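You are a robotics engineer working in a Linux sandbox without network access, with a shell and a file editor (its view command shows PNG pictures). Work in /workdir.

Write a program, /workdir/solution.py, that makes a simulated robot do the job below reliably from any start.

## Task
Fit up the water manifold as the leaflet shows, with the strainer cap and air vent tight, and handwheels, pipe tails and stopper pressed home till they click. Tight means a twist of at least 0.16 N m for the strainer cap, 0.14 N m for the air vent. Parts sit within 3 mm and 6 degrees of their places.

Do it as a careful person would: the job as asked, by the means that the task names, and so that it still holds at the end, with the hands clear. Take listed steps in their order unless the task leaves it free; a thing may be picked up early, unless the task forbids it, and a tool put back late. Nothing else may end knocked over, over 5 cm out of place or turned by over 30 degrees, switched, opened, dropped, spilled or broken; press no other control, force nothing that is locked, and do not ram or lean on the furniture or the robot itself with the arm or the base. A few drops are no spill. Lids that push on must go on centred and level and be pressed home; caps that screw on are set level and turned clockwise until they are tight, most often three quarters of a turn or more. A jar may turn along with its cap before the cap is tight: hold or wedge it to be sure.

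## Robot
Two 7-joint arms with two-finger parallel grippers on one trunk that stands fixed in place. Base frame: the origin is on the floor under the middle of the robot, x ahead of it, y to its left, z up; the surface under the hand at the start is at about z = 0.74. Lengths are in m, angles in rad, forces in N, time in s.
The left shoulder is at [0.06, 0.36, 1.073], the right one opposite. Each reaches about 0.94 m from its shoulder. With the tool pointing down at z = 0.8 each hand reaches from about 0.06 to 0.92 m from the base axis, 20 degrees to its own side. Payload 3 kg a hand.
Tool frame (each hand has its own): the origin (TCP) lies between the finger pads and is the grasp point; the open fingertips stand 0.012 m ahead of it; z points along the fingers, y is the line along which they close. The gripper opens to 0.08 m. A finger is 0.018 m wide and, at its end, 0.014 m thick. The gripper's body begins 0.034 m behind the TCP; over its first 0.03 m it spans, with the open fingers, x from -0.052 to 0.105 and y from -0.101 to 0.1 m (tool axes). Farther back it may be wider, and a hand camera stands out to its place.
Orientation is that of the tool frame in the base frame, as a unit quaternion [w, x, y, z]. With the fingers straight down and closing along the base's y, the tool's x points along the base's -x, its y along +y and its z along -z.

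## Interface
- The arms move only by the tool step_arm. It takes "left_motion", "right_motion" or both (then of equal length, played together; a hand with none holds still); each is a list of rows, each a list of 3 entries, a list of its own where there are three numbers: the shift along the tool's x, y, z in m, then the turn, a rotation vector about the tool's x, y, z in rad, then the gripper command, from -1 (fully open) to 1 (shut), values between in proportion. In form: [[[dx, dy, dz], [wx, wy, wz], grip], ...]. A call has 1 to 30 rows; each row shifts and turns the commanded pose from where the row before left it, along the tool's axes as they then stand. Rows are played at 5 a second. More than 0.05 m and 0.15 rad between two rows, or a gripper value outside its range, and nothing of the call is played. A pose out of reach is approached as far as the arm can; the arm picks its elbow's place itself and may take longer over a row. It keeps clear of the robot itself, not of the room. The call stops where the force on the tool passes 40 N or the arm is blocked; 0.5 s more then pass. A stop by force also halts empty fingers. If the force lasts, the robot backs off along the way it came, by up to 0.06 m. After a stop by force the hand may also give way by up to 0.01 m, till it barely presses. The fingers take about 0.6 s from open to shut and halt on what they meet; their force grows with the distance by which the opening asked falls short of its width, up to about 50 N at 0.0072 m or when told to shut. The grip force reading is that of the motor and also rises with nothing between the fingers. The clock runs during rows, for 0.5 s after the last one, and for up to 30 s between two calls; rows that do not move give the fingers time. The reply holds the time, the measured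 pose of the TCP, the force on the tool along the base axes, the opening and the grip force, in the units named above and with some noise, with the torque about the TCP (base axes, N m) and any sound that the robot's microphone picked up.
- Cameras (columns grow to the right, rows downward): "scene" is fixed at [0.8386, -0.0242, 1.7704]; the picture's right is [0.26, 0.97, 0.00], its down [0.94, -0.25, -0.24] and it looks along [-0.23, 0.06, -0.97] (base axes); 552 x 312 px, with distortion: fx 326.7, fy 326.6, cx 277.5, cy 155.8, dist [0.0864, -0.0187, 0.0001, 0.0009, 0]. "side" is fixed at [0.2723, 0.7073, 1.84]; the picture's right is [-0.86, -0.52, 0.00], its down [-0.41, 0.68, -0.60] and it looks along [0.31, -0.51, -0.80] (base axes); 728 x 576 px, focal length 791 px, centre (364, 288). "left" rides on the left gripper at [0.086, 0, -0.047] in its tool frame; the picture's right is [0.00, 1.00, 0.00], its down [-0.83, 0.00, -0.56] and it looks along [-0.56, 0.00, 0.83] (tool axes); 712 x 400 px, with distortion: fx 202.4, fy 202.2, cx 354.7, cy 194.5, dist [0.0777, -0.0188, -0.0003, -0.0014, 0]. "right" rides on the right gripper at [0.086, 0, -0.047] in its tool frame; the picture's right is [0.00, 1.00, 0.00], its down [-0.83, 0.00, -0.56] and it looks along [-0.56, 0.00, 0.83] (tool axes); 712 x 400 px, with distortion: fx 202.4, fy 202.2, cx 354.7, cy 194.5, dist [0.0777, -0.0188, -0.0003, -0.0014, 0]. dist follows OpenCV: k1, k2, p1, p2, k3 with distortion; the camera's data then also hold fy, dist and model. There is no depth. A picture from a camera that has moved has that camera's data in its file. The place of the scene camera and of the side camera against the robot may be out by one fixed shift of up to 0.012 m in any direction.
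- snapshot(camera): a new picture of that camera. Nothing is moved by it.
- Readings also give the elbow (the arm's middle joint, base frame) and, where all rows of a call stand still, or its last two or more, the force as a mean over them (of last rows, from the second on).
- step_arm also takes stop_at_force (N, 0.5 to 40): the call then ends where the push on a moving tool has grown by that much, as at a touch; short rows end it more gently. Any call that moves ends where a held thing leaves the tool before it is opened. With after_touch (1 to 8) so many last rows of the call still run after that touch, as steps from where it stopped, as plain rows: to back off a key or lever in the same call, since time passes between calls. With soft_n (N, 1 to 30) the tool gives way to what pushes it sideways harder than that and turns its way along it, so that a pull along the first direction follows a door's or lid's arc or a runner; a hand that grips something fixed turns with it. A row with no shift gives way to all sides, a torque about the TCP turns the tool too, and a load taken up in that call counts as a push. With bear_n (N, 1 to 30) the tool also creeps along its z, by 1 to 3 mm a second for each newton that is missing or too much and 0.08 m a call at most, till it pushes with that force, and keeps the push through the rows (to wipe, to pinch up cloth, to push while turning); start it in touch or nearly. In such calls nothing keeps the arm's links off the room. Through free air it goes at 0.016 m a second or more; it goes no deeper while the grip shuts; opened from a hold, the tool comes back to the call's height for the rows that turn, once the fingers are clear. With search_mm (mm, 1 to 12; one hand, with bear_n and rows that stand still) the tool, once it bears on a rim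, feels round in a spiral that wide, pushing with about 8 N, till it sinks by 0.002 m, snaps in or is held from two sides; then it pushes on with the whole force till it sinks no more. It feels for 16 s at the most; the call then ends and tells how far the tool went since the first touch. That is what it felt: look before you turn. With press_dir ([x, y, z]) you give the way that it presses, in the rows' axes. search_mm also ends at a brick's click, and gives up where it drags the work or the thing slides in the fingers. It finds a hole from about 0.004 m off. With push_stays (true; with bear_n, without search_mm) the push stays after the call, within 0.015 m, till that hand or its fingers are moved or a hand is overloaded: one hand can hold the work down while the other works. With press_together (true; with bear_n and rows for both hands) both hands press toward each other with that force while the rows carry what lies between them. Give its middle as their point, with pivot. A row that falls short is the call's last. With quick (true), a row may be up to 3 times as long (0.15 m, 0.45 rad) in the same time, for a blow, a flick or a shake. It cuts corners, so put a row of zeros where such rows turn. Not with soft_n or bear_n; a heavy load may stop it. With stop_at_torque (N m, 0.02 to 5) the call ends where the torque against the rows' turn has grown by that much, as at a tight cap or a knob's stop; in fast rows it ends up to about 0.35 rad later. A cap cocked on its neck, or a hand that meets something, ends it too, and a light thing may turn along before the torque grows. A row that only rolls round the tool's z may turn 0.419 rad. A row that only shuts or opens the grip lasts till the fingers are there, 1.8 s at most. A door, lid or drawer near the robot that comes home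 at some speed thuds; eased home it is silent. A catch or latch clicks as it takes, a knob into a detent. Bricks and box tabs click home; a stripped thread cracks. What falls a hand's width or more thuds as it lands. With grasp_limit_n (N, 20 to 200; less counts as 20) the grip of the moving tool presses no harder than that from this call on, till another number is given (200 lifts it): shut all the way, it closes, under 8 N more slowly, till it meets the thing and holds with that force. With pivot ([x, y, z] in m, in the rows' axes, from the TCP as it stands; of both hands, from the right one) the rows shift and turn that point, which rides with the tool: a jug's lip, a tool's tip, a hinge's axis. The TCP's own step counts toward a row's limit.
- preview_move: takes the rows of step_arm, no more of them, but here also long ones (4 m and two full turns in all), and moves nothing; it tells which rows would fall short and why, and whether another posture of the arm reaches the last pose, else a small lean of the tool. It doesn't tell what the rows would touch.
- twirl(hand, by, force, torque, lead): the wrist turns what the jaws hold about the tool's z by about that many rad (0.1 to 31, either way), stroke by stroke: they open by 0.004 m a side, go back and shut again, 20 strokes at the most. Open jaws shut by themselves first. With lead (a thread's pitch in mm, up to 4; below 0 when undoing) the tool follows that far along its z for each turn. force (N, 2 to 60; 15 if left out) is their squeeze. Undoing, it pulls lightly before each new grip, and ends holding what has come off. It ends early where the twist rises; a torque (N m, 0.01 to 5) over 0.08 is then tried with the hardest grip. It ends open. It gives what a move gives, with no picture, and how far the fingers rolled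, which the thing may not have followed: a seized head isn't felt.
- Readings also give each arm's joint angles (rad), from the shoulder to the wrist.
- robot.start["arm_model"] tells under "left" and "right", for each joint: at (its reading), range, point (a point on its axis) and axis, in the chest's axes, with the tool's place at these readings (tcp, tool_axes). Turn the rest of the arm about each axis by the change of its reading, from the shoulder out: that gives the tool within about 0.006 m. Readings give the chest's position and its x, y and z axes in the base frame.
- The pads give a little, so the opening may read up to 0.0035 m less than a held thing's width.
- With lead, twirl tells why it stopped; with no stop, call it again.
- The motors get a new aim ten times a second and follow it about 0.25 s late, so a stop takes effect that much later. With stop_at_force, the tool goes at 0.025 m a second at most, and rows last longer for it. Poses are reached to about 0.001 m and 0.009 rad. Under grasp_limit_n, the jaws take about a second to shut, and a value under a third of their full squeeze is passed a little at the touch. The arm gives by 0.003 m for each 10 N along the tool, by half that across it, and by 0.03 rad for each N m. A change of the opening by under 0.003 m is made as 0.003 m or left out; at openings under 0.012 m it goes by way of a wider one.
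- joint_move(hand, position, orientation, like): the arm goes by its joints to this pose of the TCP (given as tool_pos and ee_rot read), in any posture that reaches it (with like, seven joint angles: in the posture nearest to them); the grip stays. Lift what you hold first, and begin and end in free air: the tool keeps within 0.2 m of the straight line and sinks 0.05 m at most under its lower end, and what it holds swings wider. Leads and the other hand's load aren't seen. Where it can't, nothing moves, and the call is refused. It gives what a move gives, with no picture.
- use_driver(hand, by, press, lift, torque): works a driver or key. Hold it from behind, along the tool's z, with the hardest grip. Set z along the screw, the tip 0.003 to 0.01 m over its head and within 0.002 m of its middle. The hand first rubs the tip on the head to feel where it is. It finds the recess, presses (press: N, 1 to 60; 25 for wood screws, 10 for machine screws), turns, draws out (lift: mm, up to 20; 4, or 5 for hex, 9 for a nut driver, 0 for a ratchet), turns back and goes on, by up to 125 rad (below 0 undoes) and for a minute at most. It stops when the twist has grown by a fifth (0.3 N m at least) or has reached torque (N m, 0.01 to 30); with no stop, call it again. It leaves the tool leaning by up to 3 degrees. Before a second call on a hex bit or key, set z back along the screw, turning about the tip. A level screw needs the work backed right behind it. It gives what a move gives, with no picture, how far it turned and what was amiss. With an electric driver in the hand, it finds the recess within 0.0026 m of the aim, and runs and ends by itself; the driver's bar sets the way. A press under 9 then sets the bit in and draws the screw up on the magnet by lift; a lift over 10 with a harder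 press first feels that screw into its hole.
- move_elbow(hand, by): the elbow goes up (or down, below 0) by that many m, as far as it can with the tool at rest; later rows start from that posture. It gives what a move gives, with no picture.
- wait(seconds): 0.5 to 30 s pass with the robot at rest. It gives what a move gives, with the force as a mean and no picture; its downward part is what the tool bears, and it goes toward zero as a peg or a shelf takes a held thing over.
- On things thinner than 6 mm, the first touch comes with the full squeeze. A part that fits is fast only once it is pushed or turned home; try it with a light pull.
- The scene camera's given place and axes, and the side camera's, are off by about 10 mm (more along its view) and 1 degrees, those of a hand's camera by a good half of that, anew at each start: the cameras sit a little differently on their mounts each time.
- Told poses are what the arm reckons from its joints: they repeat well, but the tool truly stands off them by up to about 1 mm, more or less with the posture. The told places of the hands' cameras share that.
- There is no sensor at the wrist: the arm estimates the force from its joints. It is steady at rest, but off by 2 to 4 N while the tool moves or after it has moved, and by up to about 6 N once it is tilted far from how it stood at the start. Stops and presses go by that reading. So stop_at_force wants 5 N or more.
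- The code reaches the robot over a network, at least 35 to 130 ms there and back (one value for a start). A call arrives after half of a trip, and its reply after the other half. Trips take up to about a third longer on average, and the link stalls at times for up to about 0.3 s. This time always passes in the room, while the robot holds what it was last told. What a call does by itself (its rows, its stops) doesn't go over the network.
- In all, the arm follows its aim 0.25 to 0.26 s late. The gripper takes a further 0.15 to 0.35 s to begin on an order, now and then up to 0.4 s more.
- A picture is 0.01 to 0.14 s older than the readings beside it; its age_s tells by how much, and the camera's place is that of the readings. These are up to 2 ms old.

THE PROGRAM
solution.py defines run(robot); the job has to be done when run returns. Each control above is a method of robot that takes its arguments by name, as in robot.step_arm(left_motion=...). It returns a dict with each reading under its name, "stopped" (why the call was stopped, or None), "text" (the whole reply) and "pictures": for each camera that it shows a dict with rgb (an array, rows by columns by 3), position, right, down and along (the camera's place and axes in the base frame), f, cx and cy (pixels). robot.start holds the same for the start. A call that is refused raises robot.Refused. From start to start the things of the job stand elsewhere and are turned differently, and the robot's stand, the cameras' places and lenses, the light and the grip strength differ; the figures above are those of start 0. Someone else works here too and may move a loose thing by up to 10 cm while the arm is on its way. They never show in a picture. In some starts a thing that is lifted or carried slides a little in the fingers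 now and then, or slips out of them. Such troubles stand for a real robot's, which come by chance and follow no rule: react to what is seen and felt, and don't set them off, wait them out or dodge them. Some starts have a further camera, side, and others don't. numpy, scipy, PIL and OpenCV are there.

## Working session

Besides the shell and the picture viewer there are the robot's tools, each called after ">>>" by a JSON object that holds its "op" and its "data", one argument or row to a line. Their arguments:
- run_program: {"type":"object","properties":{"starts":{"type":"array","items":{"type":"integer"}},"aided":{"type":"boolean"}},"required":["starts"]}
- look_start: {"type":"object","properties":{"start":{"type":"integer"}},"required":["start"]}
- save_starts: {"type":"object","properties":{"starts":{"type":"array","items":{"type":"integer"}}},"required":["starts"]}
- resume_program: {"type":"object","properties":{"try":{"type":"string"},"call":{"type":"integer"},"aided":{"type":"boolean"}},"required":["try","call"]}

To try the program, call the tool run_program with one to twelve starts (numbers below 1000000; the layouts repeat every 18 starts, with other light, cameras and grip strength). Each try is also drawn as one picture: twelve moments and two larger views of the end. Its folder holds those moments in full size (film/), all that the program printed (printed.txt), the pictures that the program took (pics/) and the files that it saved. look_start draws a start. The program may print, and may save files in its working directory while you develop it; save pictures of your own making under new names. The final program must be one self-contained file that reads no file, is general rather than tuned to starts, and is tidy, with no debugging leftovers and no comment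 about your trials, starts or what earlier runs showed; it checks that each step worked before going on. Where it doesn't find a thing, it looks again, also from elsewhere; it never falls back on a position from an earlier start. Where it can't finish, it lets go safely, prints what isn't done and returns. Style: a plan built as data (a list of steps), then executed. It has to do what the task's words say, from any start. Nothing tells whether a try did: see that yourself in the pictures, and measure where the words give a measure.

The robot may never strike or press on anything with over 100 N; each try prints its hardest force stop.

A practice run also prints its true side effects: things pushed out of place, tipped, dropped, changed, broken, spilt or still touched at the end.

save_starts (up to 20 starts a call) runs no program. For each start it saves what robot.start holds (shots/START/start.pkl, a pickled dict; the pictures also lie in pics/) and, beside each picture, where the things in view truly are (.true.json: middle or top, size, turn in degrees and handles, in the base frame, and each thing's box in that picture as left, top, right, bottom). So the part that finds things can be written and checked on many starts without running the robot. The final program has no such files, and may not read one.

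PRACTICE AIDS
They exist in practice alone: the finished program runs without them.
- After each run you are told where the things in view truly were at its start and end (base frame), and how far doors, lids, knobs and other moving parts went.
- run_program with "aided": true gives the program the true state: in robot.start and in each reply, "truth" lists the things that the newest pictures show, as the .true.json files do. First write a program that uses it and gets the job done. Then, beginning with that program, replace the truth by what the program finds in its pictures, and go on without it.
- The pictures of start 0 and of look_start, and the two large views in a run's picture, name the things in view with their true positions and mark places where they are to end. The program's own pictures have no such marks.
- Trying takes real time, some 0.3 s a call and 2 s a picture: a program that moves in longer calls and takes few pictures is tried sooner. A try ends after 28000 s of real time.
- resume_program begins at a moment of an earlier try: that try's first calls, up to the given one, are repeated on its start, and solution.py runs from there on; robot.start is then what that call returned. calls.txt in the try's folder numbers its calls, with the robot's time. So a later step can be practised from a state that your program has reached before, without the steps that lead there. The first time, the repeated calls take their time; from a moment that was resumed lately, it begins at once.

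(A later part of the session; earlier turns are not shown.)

```bash
cd /workdir && sed -n 341,680p src/g_job.py
```

```text
            tool = next((tool for tool in tools if arm.strain(tool) < 2 and gap(hand_boxes(0.08), tool.inverse() @ obstacles) > 0.02), None)
            if tool and len(views) < count:
                self.travel(arm, tool)
                views.append(arm.look())
        return views

    def confirm(self, arm, part):
        """Measures the part from close by; tells whether it is still about where it was."""
        before = part.pose
        views = [arm.look()]
        if lying(before):
            views += self.circle_round(arm, part.middle(), 1)
        shifts = grid(np.arange(-24, 25, 3) * MM, np.arange(-24, 25, 3) * MM, [0.0]).reshape(-1, 3)
        for more in (0, 2):
            views += self.circle_round(arm, part.middle(before), more)
            guesses = before, before.shifted(shifts[likeness(part, before, views, shifts).argmax()])
            pose = max((self.scene.settle(part, guess, views, (6, 3, 2)) for guess in guesses), key=lambda each: match(part, each, views))
            if match(part, pose, views) > 0.75:
                part.pose = pose
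                break
        else:
            self.scene.find([part], views, np.linalg.norm((FLOOR_PLAN - before.place)[..., :2], axis=2) < 0.16)
        return part.pose and np.linalg.norm(part.middle() - part.middle(before)) < 6 * MM and part.pose.axis @ before.axis > 0.98

    @staticmethod
    def check_hold(arm, view):
        """Looks how a part that is held by its top now sits in the fingers; tells whether it has slid."""
        if arm.hold.axis[2] > -0.7:
            return False
        slid = slid_hold(arm.held, arm.hold, view)
        arm.hold = slid or arm.hold
        if arm.held.shape is TAIL:
            tool = Pose(view.tool_place, view.tool_axes)
            pose, spread = tool @ arm.hold, freedom((0.7, 0.5, 1), (0, 4, 0), tool.axes)
            arm.hold = tool.inverse() @ Pose(*refine([view], arm.held.probes, pose.place, pose.axes, spread, pivot=arm.hold.inverse().place))
        return bool(slid)

    def measure_manifold(self, arm, view):
        """Takes the manifold's place from this view, or from further ones if it is not where it was; tells whether this view did."""
        known = self.scene.manifold
        view.screen(np.vstack([self.scene.obstacles()] + ([arm.pose @ arm.hold @ arm.held.shape.skin] if arm.held else [])))
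        seen = Pose(*refine([view], manifold_probes, known.place, known.axes, freedom((4, 4, 0.5), (0.15, 0.15, 2)), (9, 5, 3, 2)))
        if manifold_fits(view, seen):
            self.scene.move_manifold(seen)
            return True
        view.screen(np.zeros((0, 3)))
        views = [view] + self.circle_round(arm, known.place + 0.1 * UP, 3)
        seen = find_manifold(views)
        if fit_score(views, manifold_probes, seen) < 0.4:
            raise Trouble("the manifold is not where it was")
        self.scene.move_manifold(seen)
        return False

    # ---- handling

    def take(self, grip, part):
        arm = grip.arm
        self.travel(arm, grip.tool.shifted(HOVER / 2 * UP))
        arm.open(grip.opening)
        stopped = arm.line(grip.tool, stop_at_force=9)
        if stopped and np.linalg.norm(arm.pose.place - grip.tool.place) > 2.5 * MM:
            raise Trouble(f"the fingers met something on the way down to the {part.name}")
        if not arm.shut(grip.width):
            raise Trouble(f"the fingers shut at {arm.opening / MM:.0f} mm on the {part.name}")
        hold = arm.pose.inverse() @ part.pose
        if abs(hold.axis[1]) < 0.9:
            point = hold @ (UP * hold.inverse().place[2])
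            axes = turn(np.cross(hold.axis, unit(hold.axis * [1, 0, 1]))) @ hold.axes
            hold = Pose(point * [1, 0, 1] - axes[:, 2] * hold.inverse().place[2], axes)
        part.unsure |= part.shape is TAIL and lying(part.pose)
        arm.held, arm.hold, arm.width, part.pose = part, hold, grip.width, None
        self.rig.clicked = False

    def put_down(self, arm, next_arm):
        """Sets the held part on a free spot."""
        part = arm.held
        for _ in range(3):
            grip = self.planner.resting(arm, next_arm)
            self.travel(arm, grip.tool.shifted(UP * (SLIDE + 0.014)))
            before = arm.hold
            if not self.check_hold(arm, arm.look()) and angle_between(before, arm.hold) < 0.03:
                break
        arm.line(grip.tool.shifted(-0.01 * UP), stride=0.003, stop_at_force=5)
        part.pose = grip.tool @ arm.hold
        arm.open(grip.opening)
        arm.shift(HOVER * UP)

    @staticmethod
    def aligned(arm, target):
        """The tool pose, turned as little as may be from the present one, that brings the held part's foot and axis to the target's."""
        now = arm.pose @ arm.hold
        swing = np.cross(now.axis, target.axis)
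        return Pose(target.place, turn(unit(swing) * math.asin(np.linalg.norm(swing))) @ now.axes) @ arm.hold.inverse()

    def hand_over(self, giver):
        """Passes the held part to the other hand, which takes it by the top."""
        part, taker = giver.held, self.other(giver)
        tool, take, width = self.planner.handing(giver, taker)
        self.travel(giver, tool)
        taker.open(width + 0.016)
        meeting = giver.pose @ giver.hold @ take
        self.travel(taker, meeting.shifted(-0.14 * meeting.axis))
        taker.line(meeting.shifted(-0.03 * meeting.axis))
        if taker.line(meeting, stop_at_force=10) or not taker.shut(width):
            taker.open(width + 0.016)
            taker.shift(-0.14 * taker.pose.axis)
            raise Trouble(f"the {taker.hand} hand did not get hold of the {part.name}")
        taker.held, taker.hold, taker.width = part, take.inverse(), width
        giver.open(giver.width + 0.014)
        giver.shift(-0.1 * giver.pose.axis)
        self.park(giver)
        return taker

    def fetch(self, step):
        """Ends with the part upright in a hand that can fit it, and returns that arm."""
        part, planner, fresh = self.parts[step.part], self.planner, False
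        for _ in range(14):
            if part.pose is None:
                raise Trouble(f"the {part.name} is no longer where it was")
            ready = planner.fitting_grip(part, step) if upright(part.pose) else planner.giving_grip(part)
            grip = ready or planner.any_grip(part)
            if not grip:
                raise Trouble(f"the fingers cannot get at the {part.name}")
            arm = grip.arm
            self.alone(arm)
            if fresh is not arm:
                arm.open(0.08)
                self.travel(arm, grip.tool.shifted(HOVER * UP))
                fresh = self.confirm(arm, part) and arm
                continue
            axis, fresh = part.pose.axis, False
            fitter = min(self.arms, key=lambda each: planner.fitting_cost(each, part, step))
            self.take(grip, part)
            arm.shift(0.03 * UP)
            if ready and axis[2] > 0.95:
                return arm
            if ready:
                self.put_down(self.hand_over(arm), fitter)
            else:
                self.put_down(arm, fitter if axis[2] > 0.9 else arm)
        raise Trouble(f"the {part.name} could not be brought into a hand")

    # ---- fitting

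    def depth(self, arm, step):
        return (self.scene.manifold @ step.mouth - (arm.pose @ arm.hold).place)[2]

    def insert(self, arm, step):
        """Lowers the held part into its seat, feeling for it if it lands on the rim; returns the grip there."""
        part = arm.held
        for _ in range(5):
            grip = self.planner.placing(arm, part, arm.hold, arm.width, self.planner.seat(step).shifted(2 * MM * UP))
            if not grip:
                raise Trouble(f"the hand has no room to fit the {part.name}")
            self.travel(arm, grip.tool.shifted(UP * (step.home + SLIDE + 0.012)))
            view = arm.look()
            self.check_hold(arm, view)
            if not self.measure_manifold(arm, view):
                continue
            tool = self.aligned(arm, standing(self.scene.manifold @ step.mouth))
            if angle_between(tool, arm.pose) > 0.06 or np.linalg.norm((tool.place - arm.pose.place)[:2]) > 0.008:
                continue
            for height in (7 * MM, 2 * MM, -step.home - 7 * MM):
                if arm.line(tool.shifted(height * UP), stride=0.003, stop_at_force=6):
                    break
            if self.depth(arm, step) < min(step.entered / 2, step.entered - 1.5 * MM):
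                arm.rest(bear_n=8, search_mm=3, press_dir=(-UP @ arm.pose.axes).tolist())
                if step.entered > 0.01:
                    arm.shift(-UP * max(MM, step.home + 7 * MM - self.depth(arm, step)), stride=0.003, stop_at_force=6)
            if 0.65 * step.entered < self.depth(arm, step) < step.home + 4 * MM:
                return grip
            arm.shift(UP * (max(0.0, self.depth(arm, step)) + 0.016))
        raise Trouble(f"the {part.name} did not find its seat")

    def regrip(self, step):
        """Takes hold of a part that was left in its seat; returns the grip."""
        part = self.parts[step.part]
        grip = self.planner.fitting_grip(replace(part, pose=self.planner.seat(step)), step)
        if grip:
            self.alone(grip.arm)
            grip.arm.open(0.08)
            self.travel(grip.arm, grip.tool.shifted(0.05 * UP))
            grip = self.see_in_seat(grip.arm, step) is not None and self.planner.fitting_grip(part, step)
        if not grip:
            raise Trouble(f"the {part.name} is nowhere to be seen")
        self.alone(grip.arm)
        self.take(grip, part)
        return grip

    def press_home(self, arm, step):
        """Presses harder and harder till the part clicks; if it never does, a light pull tells whether it is fast already."""
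        for force, stride in (25, 0.002), (38, 0.002), (40, 0.005):
            aim = arm.pose.shifted(-UP * (0.028 + max(0.0, step.home - self.depth(arm, step))))
            if not arm.line(aim, stride, stop_at_force=force):
                arm.shift(arm.pose.place - aim.place)
            if self.rig.clicked:
                return
        if not arm.shift(8 * MM * UP, stride=0.0005, stop_at_force=8):
            if arm.held.unsure:
                arm.hold = arm.held.upended(arm.hold)
            raise Trouble(f"the {arm.held.name} did not click")
        arm.shift(-2 * MM * UP)

    def screw_tight(self, arm, step):
        """Turns the part clockwise till the twist rises well over what counts as tight."""
        part = arm.held
        part.pose, arm.held = arm.pose @ arm.hold, None
        for _ in range(3):
            reply = self.rig.call("twirl", hand=arm.hand, by=31, force=20, torque=2 * step.twist, lead=1.5)
            arm.grip = 1 - arm.opening / 0.04
            if reply["stopped"]:
                break
        if "torque" not in (reply["stopped"] or ""):
            raise Trouble(f"the {part.name} did not come tight: {reply['stopped']}")

    def draw_near(self, step):
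        """Slides the manifold a little toward an arm if neither can reach a screwed seat from straight above."""
        seat = self.scene.manifold @ step.mouth
        toward = min(((arm.shoulder - seat) * [1, 1, 0] for arm in self.arms), key=np.linalg.norm)
        if np.linalg.norm(toward) < 0.792:
            return
        by = unit(toward) * min(np.linalg.norm(toward) - 0.782, 0.04 - np.linalg.norm(self.drawn))
        options = []
        for outlet in OUTLETS:
            handle = Part("outlet", OUTLET, "brass", standing(self.scene.manifold @ (outlet - UP * OUTLET.length)))
            obstacles = self.scene.obstacles()
            obstacles = obstacles[np.linalg.norm((obstacles - handle.pose.place)[:, :2], axis=1) > OUTLET.radius + 1.5 * MM]
            options += [replace(grip, cost=grip.cost + 5 * np.linalg.norm(outlet - step.mouth))
                        for grip in self.planner.grips(handle, [OUTLET.length], (0, 10, 20), obstacles=obstacles)]
        grip = cheapest(options)
        if not grip:
            raise Trouble("the manifold is out of reach")
        arm, handle = grip.arm, self.scene.manifold.inverse() @ grip.tool
        self.alone(arm)
        arm.open(grip.opening)
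        self.travel(arm, grip.tool.shifted(0.04 * UP))
        if not self.measure_manifold(arm, arm.look()) or arm.line(self.scene.manifold @ handle, stop_at_force=9) or not arm.shut(grip.width):
            raise Trouble("the fingers did not get hold of the manifold")
        before = arm.pose.place
        arm.shift(by, stride=0.005, stop_at_force=30)
        self.drawn += arm.pose.place - before
        self.scene.move_manifold(self.scene.manifold.shifted(arm.pose.place - before))
        arm.open(grip.opening)
        arm.shift(HOVER * UP)
        self.measure_manifold(arm, arm.look())

    def see_in_seat(self, arm, step):
        """Looks for the part in its seat; tells how far it stands above its place, or None if it is not there."""
        part, views = self.parts[step.part], [arm.look()]
        for more in (0, 2):
            views += self.circle_round(arm, self.planner.seat(step).place + UP * part.shape.length, more)
            self.measure_manifold(arm, views[-1])
            for view in views:
                view.screen(self.scene.obstacles(part))
            seat, rises = self.planner.seat(step), np.arange(0, step.home, 2 * MM)[:, None] * UP
            seen = seat.shifted(rises[np.argmax(likeness(part, seat, views, rises) - 5 * rises[:, 2])])
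            seen = Pose(*refine(views, part.probes, seen.place, seen.axes, freedom((0.5, 0.5, 4), (1, 1, 0)), (6, 3, 2)))
            rise = (seen.place - seat.place)[2] if likeness(part, seen, views)[0] > 0.15 else None
            if rise is not None and abs(rise) < SEATED:
                break
        part.pose = None if rise is None else seat.shifted(rise * UP)
        return rise

    def fit(self, step):
        part = self.parts[step.part]
        if step.means == "screw":
            self.draw_near(step)
        grip = self.insert(self.fetch(step), step) if part.pose else self.regrip(step)
        arm = grip.arm
        if step.means == "press":
            self.press_home(arm, step)
        elif step.means == "screw":
            self.screw_tight(arm, step)
        arm.open(grip.opening)
        part.pose = self.planner.seat(step)
        arm.shift(0.05 * UP)
        arm.open(0.08)
        rise = self.see_in_seat(arm, step)
        if rise is None or rise > SEATED:
            raise Trouble(f"the {part.name} is not seen at its place")
        part.pose, part.fitted = self.planner.seat(step), True

    def work_through(self, steps):
        """Does these steps, the easy ones first; after a setback it reads the table afresh and tries again."""
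        setbacks = 0
        while steps := [step for step in steps if not self.parts[step.part].fitted]:
            step = next((step for step in steps if self.planner.within_grasp(self.parts[step.part])), steps[setbacks % len(steps)])
            try:
                self.fit(step)
            except Trouble as trouble:
                setbacks += 1
                if setbacks > 5:
                    raise
                print(f"Fitting the {step.part}: {trouble}; trying again.")
                self.let_go()
                self.survey()

    def let_go(self):
        """Puts down what the hands hold, and lifts them clear."""
        for arm in self.arms:
            if arm.held:
                try:
                    arm.shift(0.03 * UP)
                    self.alone(arm)
                    self.put_down(arm, arm)
                except Trouble:
                    if arm.held:
                        arm.shift(UP * (TABLE - arm.pose.place[2]), stop_at_force=6)
            if arm.pose.place[2] < 0.9:
                arm.open(arm.opening + 0.008)
                arm.shift(0.05 * UP)

    def stand_back(self):
        self.let_go()
        for arm in self.arms:
            self.park(arm)


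def run(robot):
    fitter, plan = Fitter(robot), leaflet_plan()
    try:
        try:
            fitter.start()
            for steps in plan:
                fitter.work_through(steps)
        finally:
            fitter.stand_back()
    except Trouble as trouble:
        print(f"Stopping: {trouble}.")
    missing = [part.name for part in fitter.scene.parts if not part.fitted]
    print("Not fitted: " + ", ".join(missing) + "." if missing else "The manifold is fitted up.")
```

```bash
cd /workdir && ls dev; cat dev/hooks.py dev/lg.sh dev/ed.py dev/load.py dev/moved.py
```

```text
base.py
bench_confirm.py
bench_hold.py
bench_mm.py
cal0.py
dry.py
e1.py
e2.py
e3.py
e4.py
e5.py
e6.py
e7.py
ed.py
geo0.py
geo1.py
geo2.py
holdpics.py
holds.py
hooks.py
lay.py
lg.sh
load.py
map.py
mont.py
moved.py
par.sh
pk.py
presses.py
t_big.py
t_cal.py
t_col.py
t_gmm.py
t_hold.py
t_mm.py
t_mount.py
t_parts.py
t_rim.py
x.py


# ======== development hooks (not part of the final program)
import pickle as _pk, time as _time, traceback as _tb
np.set_printoptions(precision=2, suppress=True, linewidth=220)
_G = dict(n=0, calls=0, depth=0, truth=None, fitter=None)
def _log(*a): print(f"[{_G['calls']}|{_G['fitter'].rig.reply['time'] if _G['fitter'] else 0:.0f}]" + ' ' * _G['depth'], *a)
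def _ps(p): return 'None' if p is None else f"{p.place*1e3} z{p.axis}"
def _tool(p): return f"{np.round(p.place*1e3,1)} yaw {math.degrees(math.atan2(-p.axes[1,0],-p.axes[0,0])):.0f} tilt {math.degrees(math.acos(np.clip(-p.axes[2,2],-1,1))):.1f}"
_call = Rig.call
def _c(self, control, **k):
    _G['calls'] += 1
    r = _call(self, control, **k)
    h = k.get('hand') or ('left' if 'left_motion' in k else 'right')
    opts = {a: b for a, b in k.items() if 'motion' not in a and a not in ('hand', 'press_dir')}
    t = [l[:150] for l in r['text'].split('\n') if not l.startswith(('left_', 'right_', 'chest', 'time', 'stops so far')) and 'joints allow' not in l]
    t = [l.split(':')[0] + ' FORCE' if 'force on the tool changed by as much' in l else l for l in t]
    if (opts or t) and not (control == 'move_elbow'):
        _log('  .', control, h, opts, np.array(r[h + '_tool_pos']) * 1e3, 'F', r[h + '_contact_force'], 'o', r[h + '_opening'], t)
    return r
Rig.call = _c
class _Spy:
    def __init__(s, robot): s.robot = robot; s.start = robot.start; s.Refused = robot.Refused
    def __getattr__(s, n): return getattr(s.robot, n)
    def snapshot(s, **k):
        r = s.robot.snapshot(**k); _G['calls'] += 1; _G['truth'] = r.get('truth'); _G['pic'] = r['pictures'][k['camera']]
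        return r
_look = Arm.look
def _l(self):
    v = _look(self); v.n = _G['n']; _G['n'] += 1
    p = dict(_G['pic']); p['jpg'] = cv2.imencode('.png', p.pop('rgb'))[1]
    sc = _G['fitter'].scene
    _pk.dump(dict(pic=p, hand=self.hand, opening=v.opening, cam=dict(self.camera.__dict__), truth=_G['truth'], call=_G['calls'], reading=(v.reading.place, v.reading.axes),
                  held=self.held and (self.held.name, self.hold.place, self.hold.axes), manifold=sc.manifold and (sc.manifold.place, sc.manifold.axes),
                  parts={q.name: (q.pose.place, q.pose.axes) for q in sc.parts if q.pose}), open(f'w{v.n:03d}.pkl', 'wb'))
    return v
Arm.look = _l
def _true(part, c):
    kind = 'handwheel' if 'wheel' in part.name else 'pipe tail' if 'tail' in part.name else 'blanking stopper' if 'stopper' in part.name else part.name
    T = [t for t in _G['truth'] or [] if t['name'] == kind]
    if not T: return ''
    t = min(T, key=lambda t: np.linalg.norm(c - t['centre'])); return f"| vs truth {(c - t['centre']) * 1e3} tilt {t['tilt']}"
def _wrap(cls, name, before=None, after=None):
    f = getattr(cls, name)
    if isinstance(cls.__dict__[name], staticmethod): f = (lambda h: lambda self, *a, **k: h(*a, **k))(f)
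    def g(self, *a, **k):
        if before: _log(name, before(self, *a, **k))
        _G['depth'] += 1
        try: r = f(self, *a, **k)
        finally: _G['depth'] -= 1
        if after: _log(name, '->', after(r, self, *a, **k))
        return r
    setattr(cls, name, g)
_wrap(Fitter, 'fit', lambda s, st: '==================== ' + st.part)
_wrap(Fitter, 'survey', lambda s, *a: '', lambda r, s, *a: f"manifold {_ps(s.scene.manifold)} " + '; '.join(f"{p.name} {None if p.pose is None else np.round(p.middle()*1e3).tolist()}" for p in s.scene.loose()))
_wrap(Fitter, 'confirm', None, lambda r, s, arm, p: f"w{_G['n']-1} {r} {_ps(p.pose)} {_true(p, p.middle()) if p.pose else ''}")
_wrap(Fitter, 'take', lambda s, g, p: f"{g.arm.hand} {p.name} {_tool(g.tool)} cost {g.cost:.1f} w {g.width*1e3:.0f}/{g.opening*1e3:.0f}")
_wrap(Fitter, 'put_down', lambda s, arm, nxt: f"{arm.hand} for {nxt.hand}", lambda r, s, arm, nxt: _tool(arm.pose))
_wrap(Fitter, 'hand_over', lambda s, g: g.hand)
_wrap(Planner, 'handing', None, lambda r, s, *a: f"{_tool(r[0])} take {_tool(r[1])}")
_wrap(Fitter, 'check_hold', None, lambda r, s, arm, v: f"w{v.n} {'SLID' if r else 'ok'} hold {_ps(arm.hold)} {_true(arm.held, arm.held.middle(Pose(v.tool_place, v.tool_axes) @ arm.hold))}")
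_wrap(Fitter, 'measure_manifold', None, lambda r, s, arm, v: f"w{v.n} {'' if r else 'REFOUND'} {fit_score([v], manifold_probes, (m := s.scene.manifold)):.2f} {m.place[:2]*1e3} yaw {math.degrees(math.atan2(m.axes[1,0], m.axes[0,0])):.2f} off {arm.offset*1e3}")
_wrap(Fitter, 'depth', None, lambda r, s, arm, st: f"{r*1e3:.1f} lateral {((arm.pose @ arm.hold).place - s.scene.manifold @ st.mouth)[:2]*1e3} {_tool(arm.pose)}")
_wrap(Fitter, 'see_in_seat', None, lambda r, s, arm, st: f"w{_G['n']-1} " + ('NOT SEEN' if r is None else f"rise {r*1e3:.1f} {_true(s.parts[st.part], s.parts[st.part].middle())}"))
_wrap(Fitter, 'regrip', lambda s, st: '')
_init = Fitter.__init__
def _i(self, robot): _init(self, robot); _G['fitter'] = self
Fitter.__init__ = _i
_run = run
def run(robot):
    import sys, io
    out = sys.stdout
    class Tee:
        def write(s, t): f.write(t); f.flush()
        def flush(s): pass
    f = open('log.txt', 'w'); sys.stdout = Tee()
    try: _run(_Spy(robot))
    except Exception: print(_tb.format_exc())
    finally: sys.stdout = out; f.close()
    print('\n'.join([l.rstrip()[:160] for l in open('log.txt') if not l.startswith('[')][-8:]))
# usage: lg.sh run start [from-pattern] [lines]
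f=$(ls -d /workdir/runs/$(printf %03d $1)_start$2)/log.txt
sed -n "/${3:-.}/,\$p" $f | grep -v "{} .*\['stops so far[^']*'\]$" | sed "s/'stops so far[^']*',\? \?//" | uniq | sed -e 's/step_arm //; s/stop_at_force/saf/; s/ \+/ /g; s/stopped in row/row/; s/ (left hand)//; s/ (right hand)//; s/measure_manifold/mm/; s/ off \[.*//; s/ z\[0. 0. 1.\]//; s/| vs truth/T/' | cut -c1-${W:-170} | head -${4:-60}
def sub(f,a,b):
    f='/workdir/'+f; s=open(f).read(); assert s.count(a)==1,(f,a,s.count(a)); open(f,'w').write(s.replace(a,b))
import glob,pickle,os,sys,types,time
import numpy as np
np.set_printoptions(precision=3,suppress=True,linewidth=200)
def source(): return ''.join(open(f).read() for f in sorted(glob.glob('/workdir/src/*.py')))
S=types.ModuleType('S'); sys.modules['S']=S
open('/workdir/tmp/_src.py','w').write(source())
exec(compile(source(),'/workdir/tmp/_src.py','exec'),S.__dict__)
def folder(n): return glob.glob(f'/workdir/runs/00[78]_start{n}')[0]
def load(n,cal=True):
    cams={h:S.Camera() for h in S.HANDS}; d=folder(n)
    if cal:
        c=pickle.load(open(d+'/cal.pkl','rb'))
        for h in cams: cams[h].__dict__.update(c[h])
    vs=[]
    for f in sorted(glob.glob(d+'/v*.pkl')):
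        h='left' if '_left' in os.path.basename(f) else 'right'
        v=S.View(pickle.load(open(f,'rb')),cams[h],0.08); v.name=os.path.basename(f)[1:-4]; v.hand=h; vs.append(v)
    if cal: S.balance([v for v in vs if 'sur' in v.name],cams.values())
    T=[]
    for t in pickle.load(open(d+'/truth.pkl','rb')):
        if not any(u['name']==t['name'] and np.linalg.norm(np.subtract(u['centre'],t['centre']))<0.012 for u in T): T.append(t)
    return cams,vs,T
import cv2
PAL=np.array([(120,170,220),(150,160,80),(255,255,255),(130,130,130),(0,0,0),(0,0,0),(0,120,170),(90,0,90),(255,0,0),(0,220,0),(0,255,255),(0,0,255),(0,0,0)],np.float32)
def classpic(v): return (np.einsum('chw,ck->hwk',v.shades/255.,PAL)*(0.6+0.4*v.free[...,None])+(1-v.free[...,None])*np.array([90,0,90])).astype(np.uint8)
def sheet(ims,cols,path='/workdir/tmp/a.png',scale=1):
    H=max(a.shape[0] for a in ims);W=max(a.shape[1] for a in ims)
    ims=[np.pad(a,((0,H-a.shape[0]),(0,W-a.shape[1]),(0,0))) for a in ims]
    while len(ims)%cols: ims.append(np.zeros_like(ims[0]))
    a=np.vstack([np.hstack(ims[i:i+cols]) for i in range(0,len(ims),cols)])
    cv2.imwrite(path,a if scale==1 else cv2.resize(a,None,fx=scale,fy=scale,interpolation=cv2.INTER_AREA))
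def kind(p): return 'handwheel' if 'wheel' in p.name else 'pipe tail' if 'tail' in p.name else 'blanking stopper' if 'stopper' in p.name else p.name
def nearest_truth(p,T):
    c=p.middle(); t=min([t for t in T if t['name']==kind(p)],key=lambda t:np.linalg.norm(c-t['centre'])); return t,(c-t['centre'])*1e3,np.degrees(np.arccos(p.pose.axis[2]))
def overlay(v,pr,k=6,half=48,centre=None,reach=2):
    uv=v.project(pr.points); c=np.round(uv.mean(0) if centre is None else v.project(centre)).astype(int)
    im=cv2.getRectSubPix(v.rgb[...,::-1].copy(),(2*half+1,2*half+1),tuple(map(float,c))); im=cv2.resize(im,None,fx=k,fy=k,interpolation=cv2.INTER_CUBIC)
    for u in uv: cv2.circle(im,tuple(np.round(((u-c+half+0.5)*k-0.5)).astype(int).tolist()),1,(255,0,255),-1)
    return im

def run_dir(r): return glob.glob(f'/workdir/runs/{int(str(r).split("s")[0]):03d}_start{str(r).split("s")[1] if "s" in str(r) else "*"}')[0]
_cams={}
def W(r,n):
    """view n of run r, with .rec = the record"""
    d=pickle.load(open(f'{run_dir(r)}/w{n:03d}.pkl','rb'))
    key=(r,d['hand'])
    if key not in _cams:
        c=S.Camera()
        for f in sorted(glob.glob(run_dir(r)+'/w*.pkl'))[14:]:
            e=pickle.load(open(f,'rb'))
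            if e['hand']==d['hand']: c.__dict__.update(e['cam']); break
        else:
            if os.path.exists(run_dir(r)+'/cams.pkl'): c.__dict__.update(pickle.load(open(run_dir(r)+'/cams.pkl','rb'))[d['hand']])
        _cams[key]=c
    p=dict(d['pic']); p['rgb']=cv2.imdecode(p.pop('jpg'),1)
    v=S.View(p,_cams[key],d['opening']); v.rec=d; v.n=n; v.hand=d['hand']; v.reading=S.Pose(*d['reading'])
    return v
def nviews(r): return len(glob.glob(run_dir(r)+'/w*.pkl'))
def scene_of(v):
    sc=S.Scene(S.make_parts())
    if v.rec['manifold']: sc.manifold=S.Pose(*v.rec['manifold'])
    for p in sc.parts:
        if p.name in v.rec['parts']: p.pose=S.Pose(*v.rec['parts'][p.name])
    return sc
def part_named(name): return next(p for p in S.make_parts() if p.name==name)
def crop(v,point,half=48,k=4,cls=False):
    c=v.project(np.array(point)); im=classpic(v) if cls else v.rgb[...,::-1].copy()
    im=cv2.getRectSubPix(im,(2*half+1,2*half+1),tuple(map(float,np.round(c)))); im=cv2.resize(im,None,fx=k,fy=k,interpolation=cv2.INTER_CUBIC)
    cv2.putText(im,str(getattr(v,'n','')),(3,14),0,0.5,(0,0,255),1); return im
def bgr(v):
    im=v.rgb[...,::-1].copy(); cv2.putText(im,str(getattr(v,'n','')),(3,14),0,0.5,(0,0,255),1); return im
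def truth_of(v,name): return [t for t in v.rec['truth'] or [] if t['name']==name]
def skins(v):
    m=S.Pose(*v.rec['manifold']); out=[m@S.MANIFOLD_SKIN]+[S.Pose(*q)@part_named(k).shape.skin for k,q in v.rec['parts'].items()]
    if v.rec['held']: name,pl,ax=v.rec['held']; out.append(S.Pose(v.tool_place,v.tool_axes)@S.Pose(pl,ax)@part_named(name).shape.skin)
    return np.vstack(out)
"""How often can a part that someone has moved not be gripped?"""
from load import *
import math,copy
from scipy.spatial import cKDTree
from dry import Fake
from S import *
def setup(n):
    R=Fake(n); f=Fitter(R); known=pickle.load(open(folder(n)+'/scene.pkl','rb'))
    for p,q in zip(f.scene.parts,known.parts): p.pose=q.pose if q.shape.length<0.09 else standing(q.pose.place)
    known.clutter=np.vstack([known.clutter]+[known.clutter[known.clutter[:,2]>0.745+d]-d*UP for d in np.arange(0.012,0.15,0.012)])
    f.scene.__dict__.update({k:v for k,v in known.__dict__.items() if k!='parts'})
    for arm in f.arms: R.put(arm.hand,f.station(arm,*PARK)); R.state[arm.hand+'_joint angles']=[0]*6+[arm.roll(f.station(arm,*PARK))]
    f.rig.reply=R.reply(); return f
def situations(n,count):
    f=setup(n); sc=f.scene; rng=np.random.default_rng(n)
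    for steps in leaflet_plan():
        for step in steps:
            p=f.parts[step.part]; home=p.pose; tree=cKDTree(sc.obstacles(p)[:,:2]); k=0
            for _ in range(200):
                by=level(rng.uniform(0,6.29))*rng.uniform(0.05,0.1); c=p.middle(home); A=turn(UP*rng.uniform(-0.6,0.6))
                q=Pose(c+by+A@(home.place-c),A@home.axes); sk=q@p.shape.skin
                if tree.query(sk[:,:2])[0].min()<0.008 or abs(sc.ground(sk)-sc.ground(c)).max()>1e-4 or within(sc.manifold,.155,.085,sk).any() or within(sc.leaflet,.0965,.21,sk).any() or not sc.table[tuple(plan_cells(c+by)[::-1])]: continue
                p.pose=q; yield f,step,p; k+=1
                if k==count: break
            p.pose,p.fitted=f.planner.seat(step),True
if __name__=='__main__':
    bad=[]; total=0
    for n in map(int,sys.argv[1:]):
        for i,(f,step,p) in enumerate(situations(n,3)):
            total+=1
            if f.planner.any_grip(p): continue
            sc=f.scene; why=[]
            cl=sc.clutter; sc.clutter=cl[:0]
            if f.planner.any_grip(p): why.append('shirt')
            sc.clutter=cl
            for o in sc.loose():
                if o is not p and np.linalg.norm(o.middle()-p.middle())<0.12:
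                    keep=o.pose; o.pose=None
                    if f.planner.any_grip(p): why.append(o.name)
                    o.pose=keep
            print(n,i,p.name,'lying' if lying(p.pose) else '',(p.middle()*1e3).round(),'leaflet',(sc.leaflet.inverse()@p.middle()*1e3)[:2].round(),'manifold',(sc.manifold.inverse()@p.middle()*1e3)[:2].round(),why,flush=True)
    print('total',total)
```

```bash
cd /workdir && cat src/a_geom.py src/d_things.py
```

```text
import itertools
import math
import re
from dataclasses import dataclass, replace
from functools import cached_property

import cv2
import numpy as np
from scipy.optimize import least_squares
from scipy.spatial.transform import Rotation

MM = 0.001
UP = np.array([0.0, 0.0, 1.0])
TABLE = 0.74
HANDS = ("left", "right")
SIDE = {"left": 1, "right": -1}


class Trouble(Exception):
    """A step did not work out; the message says what was seen or felt."""


# ---------------------------------------------------------------- geometry

def unit(v):
    v = np.asarray(v, float)
    return v / np.maximum(np.linalg.norm(v, axis=-1, keepdims=True), 1e-12)


def turn(vector):
    return Rotation.from_rotvec(np.asarray(vector, float)).as_matrix()


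def turn_vector(matrix):
    return Rotation.from_matrix(matrix).as_rotvec()


def frame(z, x):
    """The axes whose z is given and whose x lies nearest to the given one."""
    z = unit(z)
    x = unit(x - z * (z @ x))
    return np.column_stack([x, np.cross(z, x), z])


def tool_axes(yaw, pitch=0.0):
    """Fingers down and camera looking along yaw; pitch leans the fingers that way (degrees)."""
    return turn(UP * math.radians(yaw)) @ turn([0, -math.radians(pitch), 0]) @ np.diag([-1.0, 1.0, -1.0])


def level(angle):
    return np.array([math.cos(angle), math.sin(angle), 0.0])


def grid(*axes):
    return np.stack(np.meshgrid(*axes, indexing="ij"), -1)


def softened(residuals):
    """Residuals whose squares add up to a Cauchy loss."""
    return np.sign(residuals) * np.sqrt(np.log1p(residuals ** 2))


# ---------------------------------------------------------------- the things of the job

WHEEL = Turned([(0, 10.6, 12.5, 10.6, "own"), (12.5, 14.5, 13.5, 16, "own"), (13.5, 16, 24.5, 16, "own"), (24.5, 16, 27.3, 13, "own")],
               marks=[(27.3, 7, "white")], rims=[(0, 10.6), (0, 4.2), (13.5, 15.3), (27.3, 13), (27.3, 7)], lying=(22,), grip=23, give=2.5)
TAIL = Turned([(0, 7.5, 100, 7.5, "own")], rims=[(0, 7.5), (100, 7.5)], grip=80, give=28)
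STOPPER = Turned([(0, 6.2, 1.5, 7.4, "own"), (1.5, 7.4, 26.5, 7.4, "own"), (26.5, 10.9, 39, 10.9, "own"), (39, 10.9, 41, 9, "own")],
                 rims=[(0, 6.2), (26.5, 10.9), (41, 9)], lying=(8.2, 0), grip=37, give=9)
STRAINER = Turned([(0, 10, 43, 10, "grey"), (43, 10.5, 56, 10.5, "white")], rims=[(0, 10), (4.7, 10), (43.5, 10.5), (56, 10.5)], grip=57, give=20)
CAP = Turned([(0, 18.6, 29, 19, "own"), (29, 19, 31, 16, "own")], marks=[(0, 14.3, "bore")], rims=[(0, 18.6), (0, 14.3), (29, 19)], grip=20, give=3)
VENT = Turned([(0, 9.5, 12, 9.5, "own"), (12, 12, 14.5, 14, "own"), (14.5, 14, 45, 14, "own"), (45, 14, 48, 11, "own"),
               (48, 4.8, 56, 4.8, "red")], rims=[(0, 9.6), (1.2, 5.5), (14.2, 14), (56, 4.8)], grip=39, give=21)
CUP = Turned([(0, 14, 16, 14, "board")])
OUTLET = Turned([(0, 12.5, 16, 12.5, "brass")])
BOARD_TOP = TABLE + 8 * MM
BOARD_SIDE = 0.24
CUPS = np.array([(0, -70, 8), (0, -5, 8), (0, 60, 8), (-80, 60, 8)]) * MM

# The manifold, in its own axes: x from the pot to the vent, y from the outlets to the bar, z from the table.
PLATE = np.array([(155, 85, 8), (-155, 85, 8), (-155, -85, 8), (155, -85, 8)]) * MM
POT = np.array([-120, 35, 64]) * MM
STUD = np.array([125, 35, 63]) * MM
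SPINDLES = [np.array([x, 35, 72.5]) * MM for x in (-68, -20, 28, 76)]
OUTLETS = [np.array([x, -35, 64.5]) * MM for x in (-68, -20, 28, 76)]


def rod(start, end, radius):
    """Points on the skin of a round bar; all in mm."""
    start, way = np.array(start) * MM, np.subtract(end, start) * MM
    solid = Turned([(0, radius, np.linalg.norm(way) / MM, radius, "brass")])
    return start + solid.skin @ frame(way, np.array([0.6, 0.7, 0.1])).T


def manifold_skin():
    rods = [((-157, 35, 32), (-130, 35, 32), 11), ((-130, 35, 32), (140, 35, 32), 15), ((-120, 35, 15), (-120, 35, 55), 17),
            ((-120, 35, 55), (-120, 35, 64), 14), ((125, 35, 45), (125, 35, 53), 11), ((125, 35, 53), (125, 35, 63), 4.7),
            ((-100, 5, 10), (-100, 65, 10), 7), ((100, 5, 10), (100, 65, 10), 7)]
    for x in (-68, -20, 28, 76):
        rods += [((x, 35, 45), (x, 35, 53.5), 11.5), ((x, 35, 53.5), (x, 35, 60.5), 7.7), ((x, 35, 60.5), (x, 35, 72.5), 3.9),
                 ((x, -35, 32), (x, 25, 32), 10), ((x, -35, 21), (x, -35, 64.5), 12.5)]
    return np.vstack([rod(*each) for each in rods])


MANIFOLD_SKIN = manifold_skin()
LEAFLET = np.array([(-96.5, 210, 1), (-96.5, -210, 1), (96.5, -210, 265), (96.5, 210, 265)]) * MM


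def manifold_probes(eye):
    probes = outline_probes(PLATE, "neutral", eye)
    for outlet in OUTLETS:
        if unit(eye - outlet)[2] > 0.4:
            probes += ring_probes(outlet, 11.5 * MM, "neutral", eye) + ring_probes(outlet, 7.8 * MM, "neutral", eye, outward=-1)
    return probes


@dataclass
class Pose:
    place: np.ndarray
    axes: np.ndarray

    def __matmul__(self, other):
        if isinstance(other, Pose):
            return Pose(self.place + self.axes @ other.place, self.axes @ other.axes)
        return self.place + other @ self.axes.T

    def inverse(self):
        return Pose(-self.place @ self.axes, self.axes.T)

    def shifted(self, by):
        return Pose(self.place + by, self.axes)

    @property
    def axis(self):
        return self.axes[:, 2]


def standing(place):
    return Pose(np.array(place, float), np.eye(3))


def along(place, axis):
    return Pose(np.array(place, float), frame(axis, np.array([0.53, 0.67, 0.52]) if abs(axis[2]) > 0.9 else UP))


@dataclass(eq=False)
class Part:
    """A loose part. Its pose has the origin in the middle of its foot and z along its axis.

    unsure: its ends look alike and it has lain on its side, so it may be the wrong way up.
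    """
    name: str
    shape: Turned
    colour: str
    pose: Pose = None
    fitted: bool = False
    unsure: bool = False

    def probes(self, eye):
        return self.shape.silhouette(eye, self.colour) + self.shape.markings(eye)

    def edges(self, eye):
        return self.shape.silhouette(eye, self.colour) + self.shape.creases(eye)

    def middle(self, pose=None):
        return (pose or self.pose) @ (UP * self.shape.length / 2)

    def upended(self, pose):
        return pose @ Pose(UP * self.shape.length, np.diag([1.0, -1.0, -1.0]))


def likeness(part, pose, views, shifts=np.zeros((1, 3))):
    """How well the part, at this pose and each shift of it, explains the pictures: about 1 if it is there."""
    outline, marks = np.zeros((2, 2, len(shifts)))
    for view in views:
        eye = pose.inverse() @ view.place
        weight = (0.2 / max(np.linalg.norm(eye), 0.15)) ** 2
        outline += weight * agreement(view, part.shape.silhouette(eye, part.colour).moved(pose.place, pose.axes), shifts)
        marks += weight * agreement(view, part.shape.markings(eye).moved(pose.place, pose.axes), shifts)
    return outline[0] / (outline[1] + 4) + 0.2 * (2 * marks[0] - marks[1]) / (marks[1] + 4)


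def match(part, pose, views):
    """The likeness together with how sharp the part's edges are, which still tells in deep shade."""
    edges = [sharpness(view, part.edges(pose.inverse() @ view.place).moved(pose.place, pose.axes), np.zeros((1, 3))) for view in views]
    return likeness(part, pose, views)[0] + np.mean(edges)


def slid_hold(part, hold, view):
    """How the part sits in the fingers of the view's own hand, if that clearly differs from this hold; else None."""
    tool, options = Pose(view.tool_place, view.tool_axes), []
    shifts = grid(np.arange(-6, 7) * MM, [0.0], np.arange(-6, 30) * MM).reshape(-1, 3)
    downhill = unit(-UP @ tool.axes * [1, 0, 1])
    unlikely = 14 * np.linalg.norm(shifts - 0.8 * np.maximum(shifts @ downhill, 0)[:, None] * downhill, axis=1)
    for lean in np.radians(np.arange(-20, 21, 2)):
        leaning = Pose(np.zeros(3), turn([0, lean, 0])) @ hold
        pose, moves = tool @ leaning, shifts @ tool.axes.T
        eye = pose.inverse() @ view.place
        edges, outline = (probes.moved(pose.place, pose.axes) for probes in (part.edges(eye), part.shape.silhouette(eye, part.colour)))
        flanks = abs(edges.normals @ tool.axes[:, 1]) > 0.9
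        found, sought = agreement(view, outline[abs(outline.normals @ tool.axes[:, 1]) < 0.9], moves)
        score = 0.35 * sharpness(view, edges[flanks], moves) + 0.65 * sharpness(view, edges[~flanks], moves)
        score += 0.15 * found / (sought + 10) - unlikely - 0.25 * abs(lean)
        score += 0.04 * (abs(lean) < 0.01) * (abs(shifts).max(1) < 1.5 * MM)
        options.append((score.max(), abs(lean), shifts[score.argmax()], leaning))
    _, lean, shift, leaning = max(options, key=lambda option: option[0])
    return leaning.shifted(shift) if lean > 0.01 or abs(shift).max() > 1.5 * MM else None


def best_views(views, point, count):
    """The nearest views that show this point."""
    showing = [view for view in views if view.free[view.cells(view.project(point))]]
    return sorted(showing, key=lambda view: np.linalg.norm(view.place - point))[:count]


def evidence(views, points):
    """How likely each colour is at these points, as a mean over the views that show them."""
    total, count = np.zeros((len(COLOURS),) + points.shape[:-1], np.float32), np.full(points.shape[:-1], 0.02, np.float32)
    for view in views:
        cells = view.cells(view.project(points))
        weight = view.free[cells] * (0.25 / np.maximum(np.linalg.norm(points - view.place, axis=-1), 0.25)) ** 3
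        total += view.shades[(slice(None),) + cells] * (weight / 255)
        count += weight
    return dict(zip(COLOURS, total / count))


CELL = 4 * MM
FLOOR_PLAN = grid(np.arange(0.3, 1.1, CELL), np.arange(-0.9, 0.8, CELL), [0.0])[:, :, 0]


def plan_cells(points):
    return np.round((np.asarray(points)[..., 1::-1] - FLOOR_PLAN[0, 0, 1::-1]) / CELL).astype(np.int32)


def peaks(score, count, apart):
    """The best places of a score over the floor plan, no two nearer than so many cells."""
    score, found = score.copy(), []
    for _ in range(count):
        _, best, _, (column, row) = cv2.minMaxLoc(score)
        found.append((best, FLOOR_PLAN[row, column]))
        cv2.circle(score, (column, row), apart, -9, -1)
    return found


def stencil(points, weights, angle):
    """A filter over the floor plan with these weights at these points, turned by the angle."""
    reach = int(np.linalg.norm(points[:, :2], axis=1).max() / CELL) + 1
    cells = np.round(points @ turn(UP * angle).T / CELL).astype(int) + reach
    kernel = np.zeros((2 * reach + 1,) * 2, np.float32)
    np.add.at(kernel, (cells[:, 0], cells[:, 1]), weights)
    return kernel


def search_plan(layers, angles):
    """The level pose at which most evidence lies under the weights; layers are (evidence, points, weights)."""
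    best = (-9, None)
    for angle in angles:
        score = sum(cv2.filter2D(seen, -1, stencil(points, weights, angle), borderType=cv2.BORDER_CONSTANT) for seen, points, weights in layers)
        (top, place), = peaks(score, 1, 1)
        best = max(best, (top, Pose(place + TABLE * UP, turn(UP * angle))), key=lambda each: each[0])
    return best


def slab(half_x, half_y, rim):
    """Points over a rectangle and a rim round it, weighted so that the rim counts against."""
    points = grid(np.arange(-half_x - rim, half_x + rim, 3 * MM), np.arange(-half_y - rim, half_y + rim, 3 * MM), [0.0]).reshape(-1, 3)
    inside = (abs(points[:, 0]) < half_x) & (abs(points[:, 1]) < half_y)
    return points, np.where(inside, 1 / inside.sum(), -0.7 / (~inside).sum())


def fit_score(views, probes_from, pose):
    total = sum(agreement(view, probes_from(pose.inverse() @ view.place).moved(pose.place, pose.axes), np.zeros((1, 3)))[:, 0] for view in views)
    return total[0] / (total[1] + 10)


def manifold_fits(view, pose):
    """Whether the view bears this pose out, on every side of the plate that it shows."""
    edge = outline_probes(PLATE, "neutral", pose.inverse() @ view.place)
    sides = [edge[sign * edge.points[:, k] > PLATE[0, k] - MM].moved(pose.place, pose.axes) for k in (0, 1) for sign in (1, -1)]
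    found, sought = np.hstack([agreement(view, side, np.zeros((1, 3))) for side in sides])
    return fit_score([view], manifold_probes, pose) > 0.44 and min((found + 3) / (sought + 5)) > 0.3


def find_manifold(views):
    metal = MANIFOLD_SKIN[abs(MANIFOLD_SKIN[:, 2] - 44 * MM) < 4 * MM]
    gaps = grid(np.array([-92, -44, 4, 52, 100]) * MM, np.arange(-40, 10, 5) * MM, [0.0]).reshape(-1, 3)
    gaps = np.vstack([gaps, grid(np.arange(-100, 140, 5) * MM, [68 * MM], [0.0]).reshape(-1, 3)])
    weights = np.r_[np.full(len(metal), 1 / len(metal)), np.full(len(gaps), -0.7 / len(gaps))]
    high, low = evidence(views, FLOOR_PLAN + (TABLE + 0.04) * UP), evidence(views, FLOOR_PLAN + BOARD_TOP * UP)
    layers = [(high["brass"] + high["bore"], np.vstack([metal, gaps]), weights),
              (low["white"] + low["brass"] + low["black"], *slab(0.155, 0.085, 0.012))]
    _, pose = search_plan(layers, np.radians(np.arange(0, 360, 3)))
    return Pose(*refine(best_views(views, pose.place, 8), manifold_probes, pose.place, pose.axes,
                        freedom((10, 10, 0.5), (0, 0, 5)), reaches=(8, 5, 3, 2)))


def find_boards(views):
    green = evidence(views, FLOOR_PLAN + BOARD_TOP * UP)["board"]
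    corners = np.array([(1, 1, 0), (-1, 1, 0), (-1, -1, 0), (1, -1, 0)]) * BOARD_SIDE / 2 + (BOARD_TOP - TABLE - 2 * MM) * UP
    boards = []
    for _ in range(2):
        score, pose = search_plan([(green, *slab(BOARD_SIDE / 2, BOARD_SIDE / 2, 0.012))], np.radians(np.arange(-45, 45, 3)))
        if score > 0.35:
            boards.append(Pose(*refine(best_views(views, pose.place, 6), lambda eye: outline_probes(corners, "board", eye),
                                       pose.place, pose.axes, freedom((10, 10, 0), (0, 0, 5)))))
            cv2.fillConvexPoly(green, plan_cells(pose @ corners), 0)
    return boards


def find_leaflet(views):
    """The leaflet leans back from a foot that faces the robot, with bare table before it and beside it."""
    seen = evidence(views, FLOOR_PLAN + TABLE * UP)
    points = grid(np.arange(-0.1125, -0.07, 3 * MM), np.arange(-0.24, 0.24, 3 * MM), [0.0]).reshape(-1, 3)
    inside = (points[:, 0] > LEAFLET[0, 0]) & (abs(points[:, 1]) < LEAFLET[0, 1])
    layers = [(seen["white"] * (FLOOR_PLAN[..., 0] > 0.6), points, inside / inside.sum()), (seen["wood"], points, ~inside / np.sum(~inside))]
    _, pose = search_plan(layers, np.radians(np.arange(-20, 21, 2)))
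    return Pose(*refine(views, lambda eye: outline_probes(LEAFLET, "white", eye), pose.place, pose.axes, freedom((10, 10, 0), (0, 0, 3))))
```

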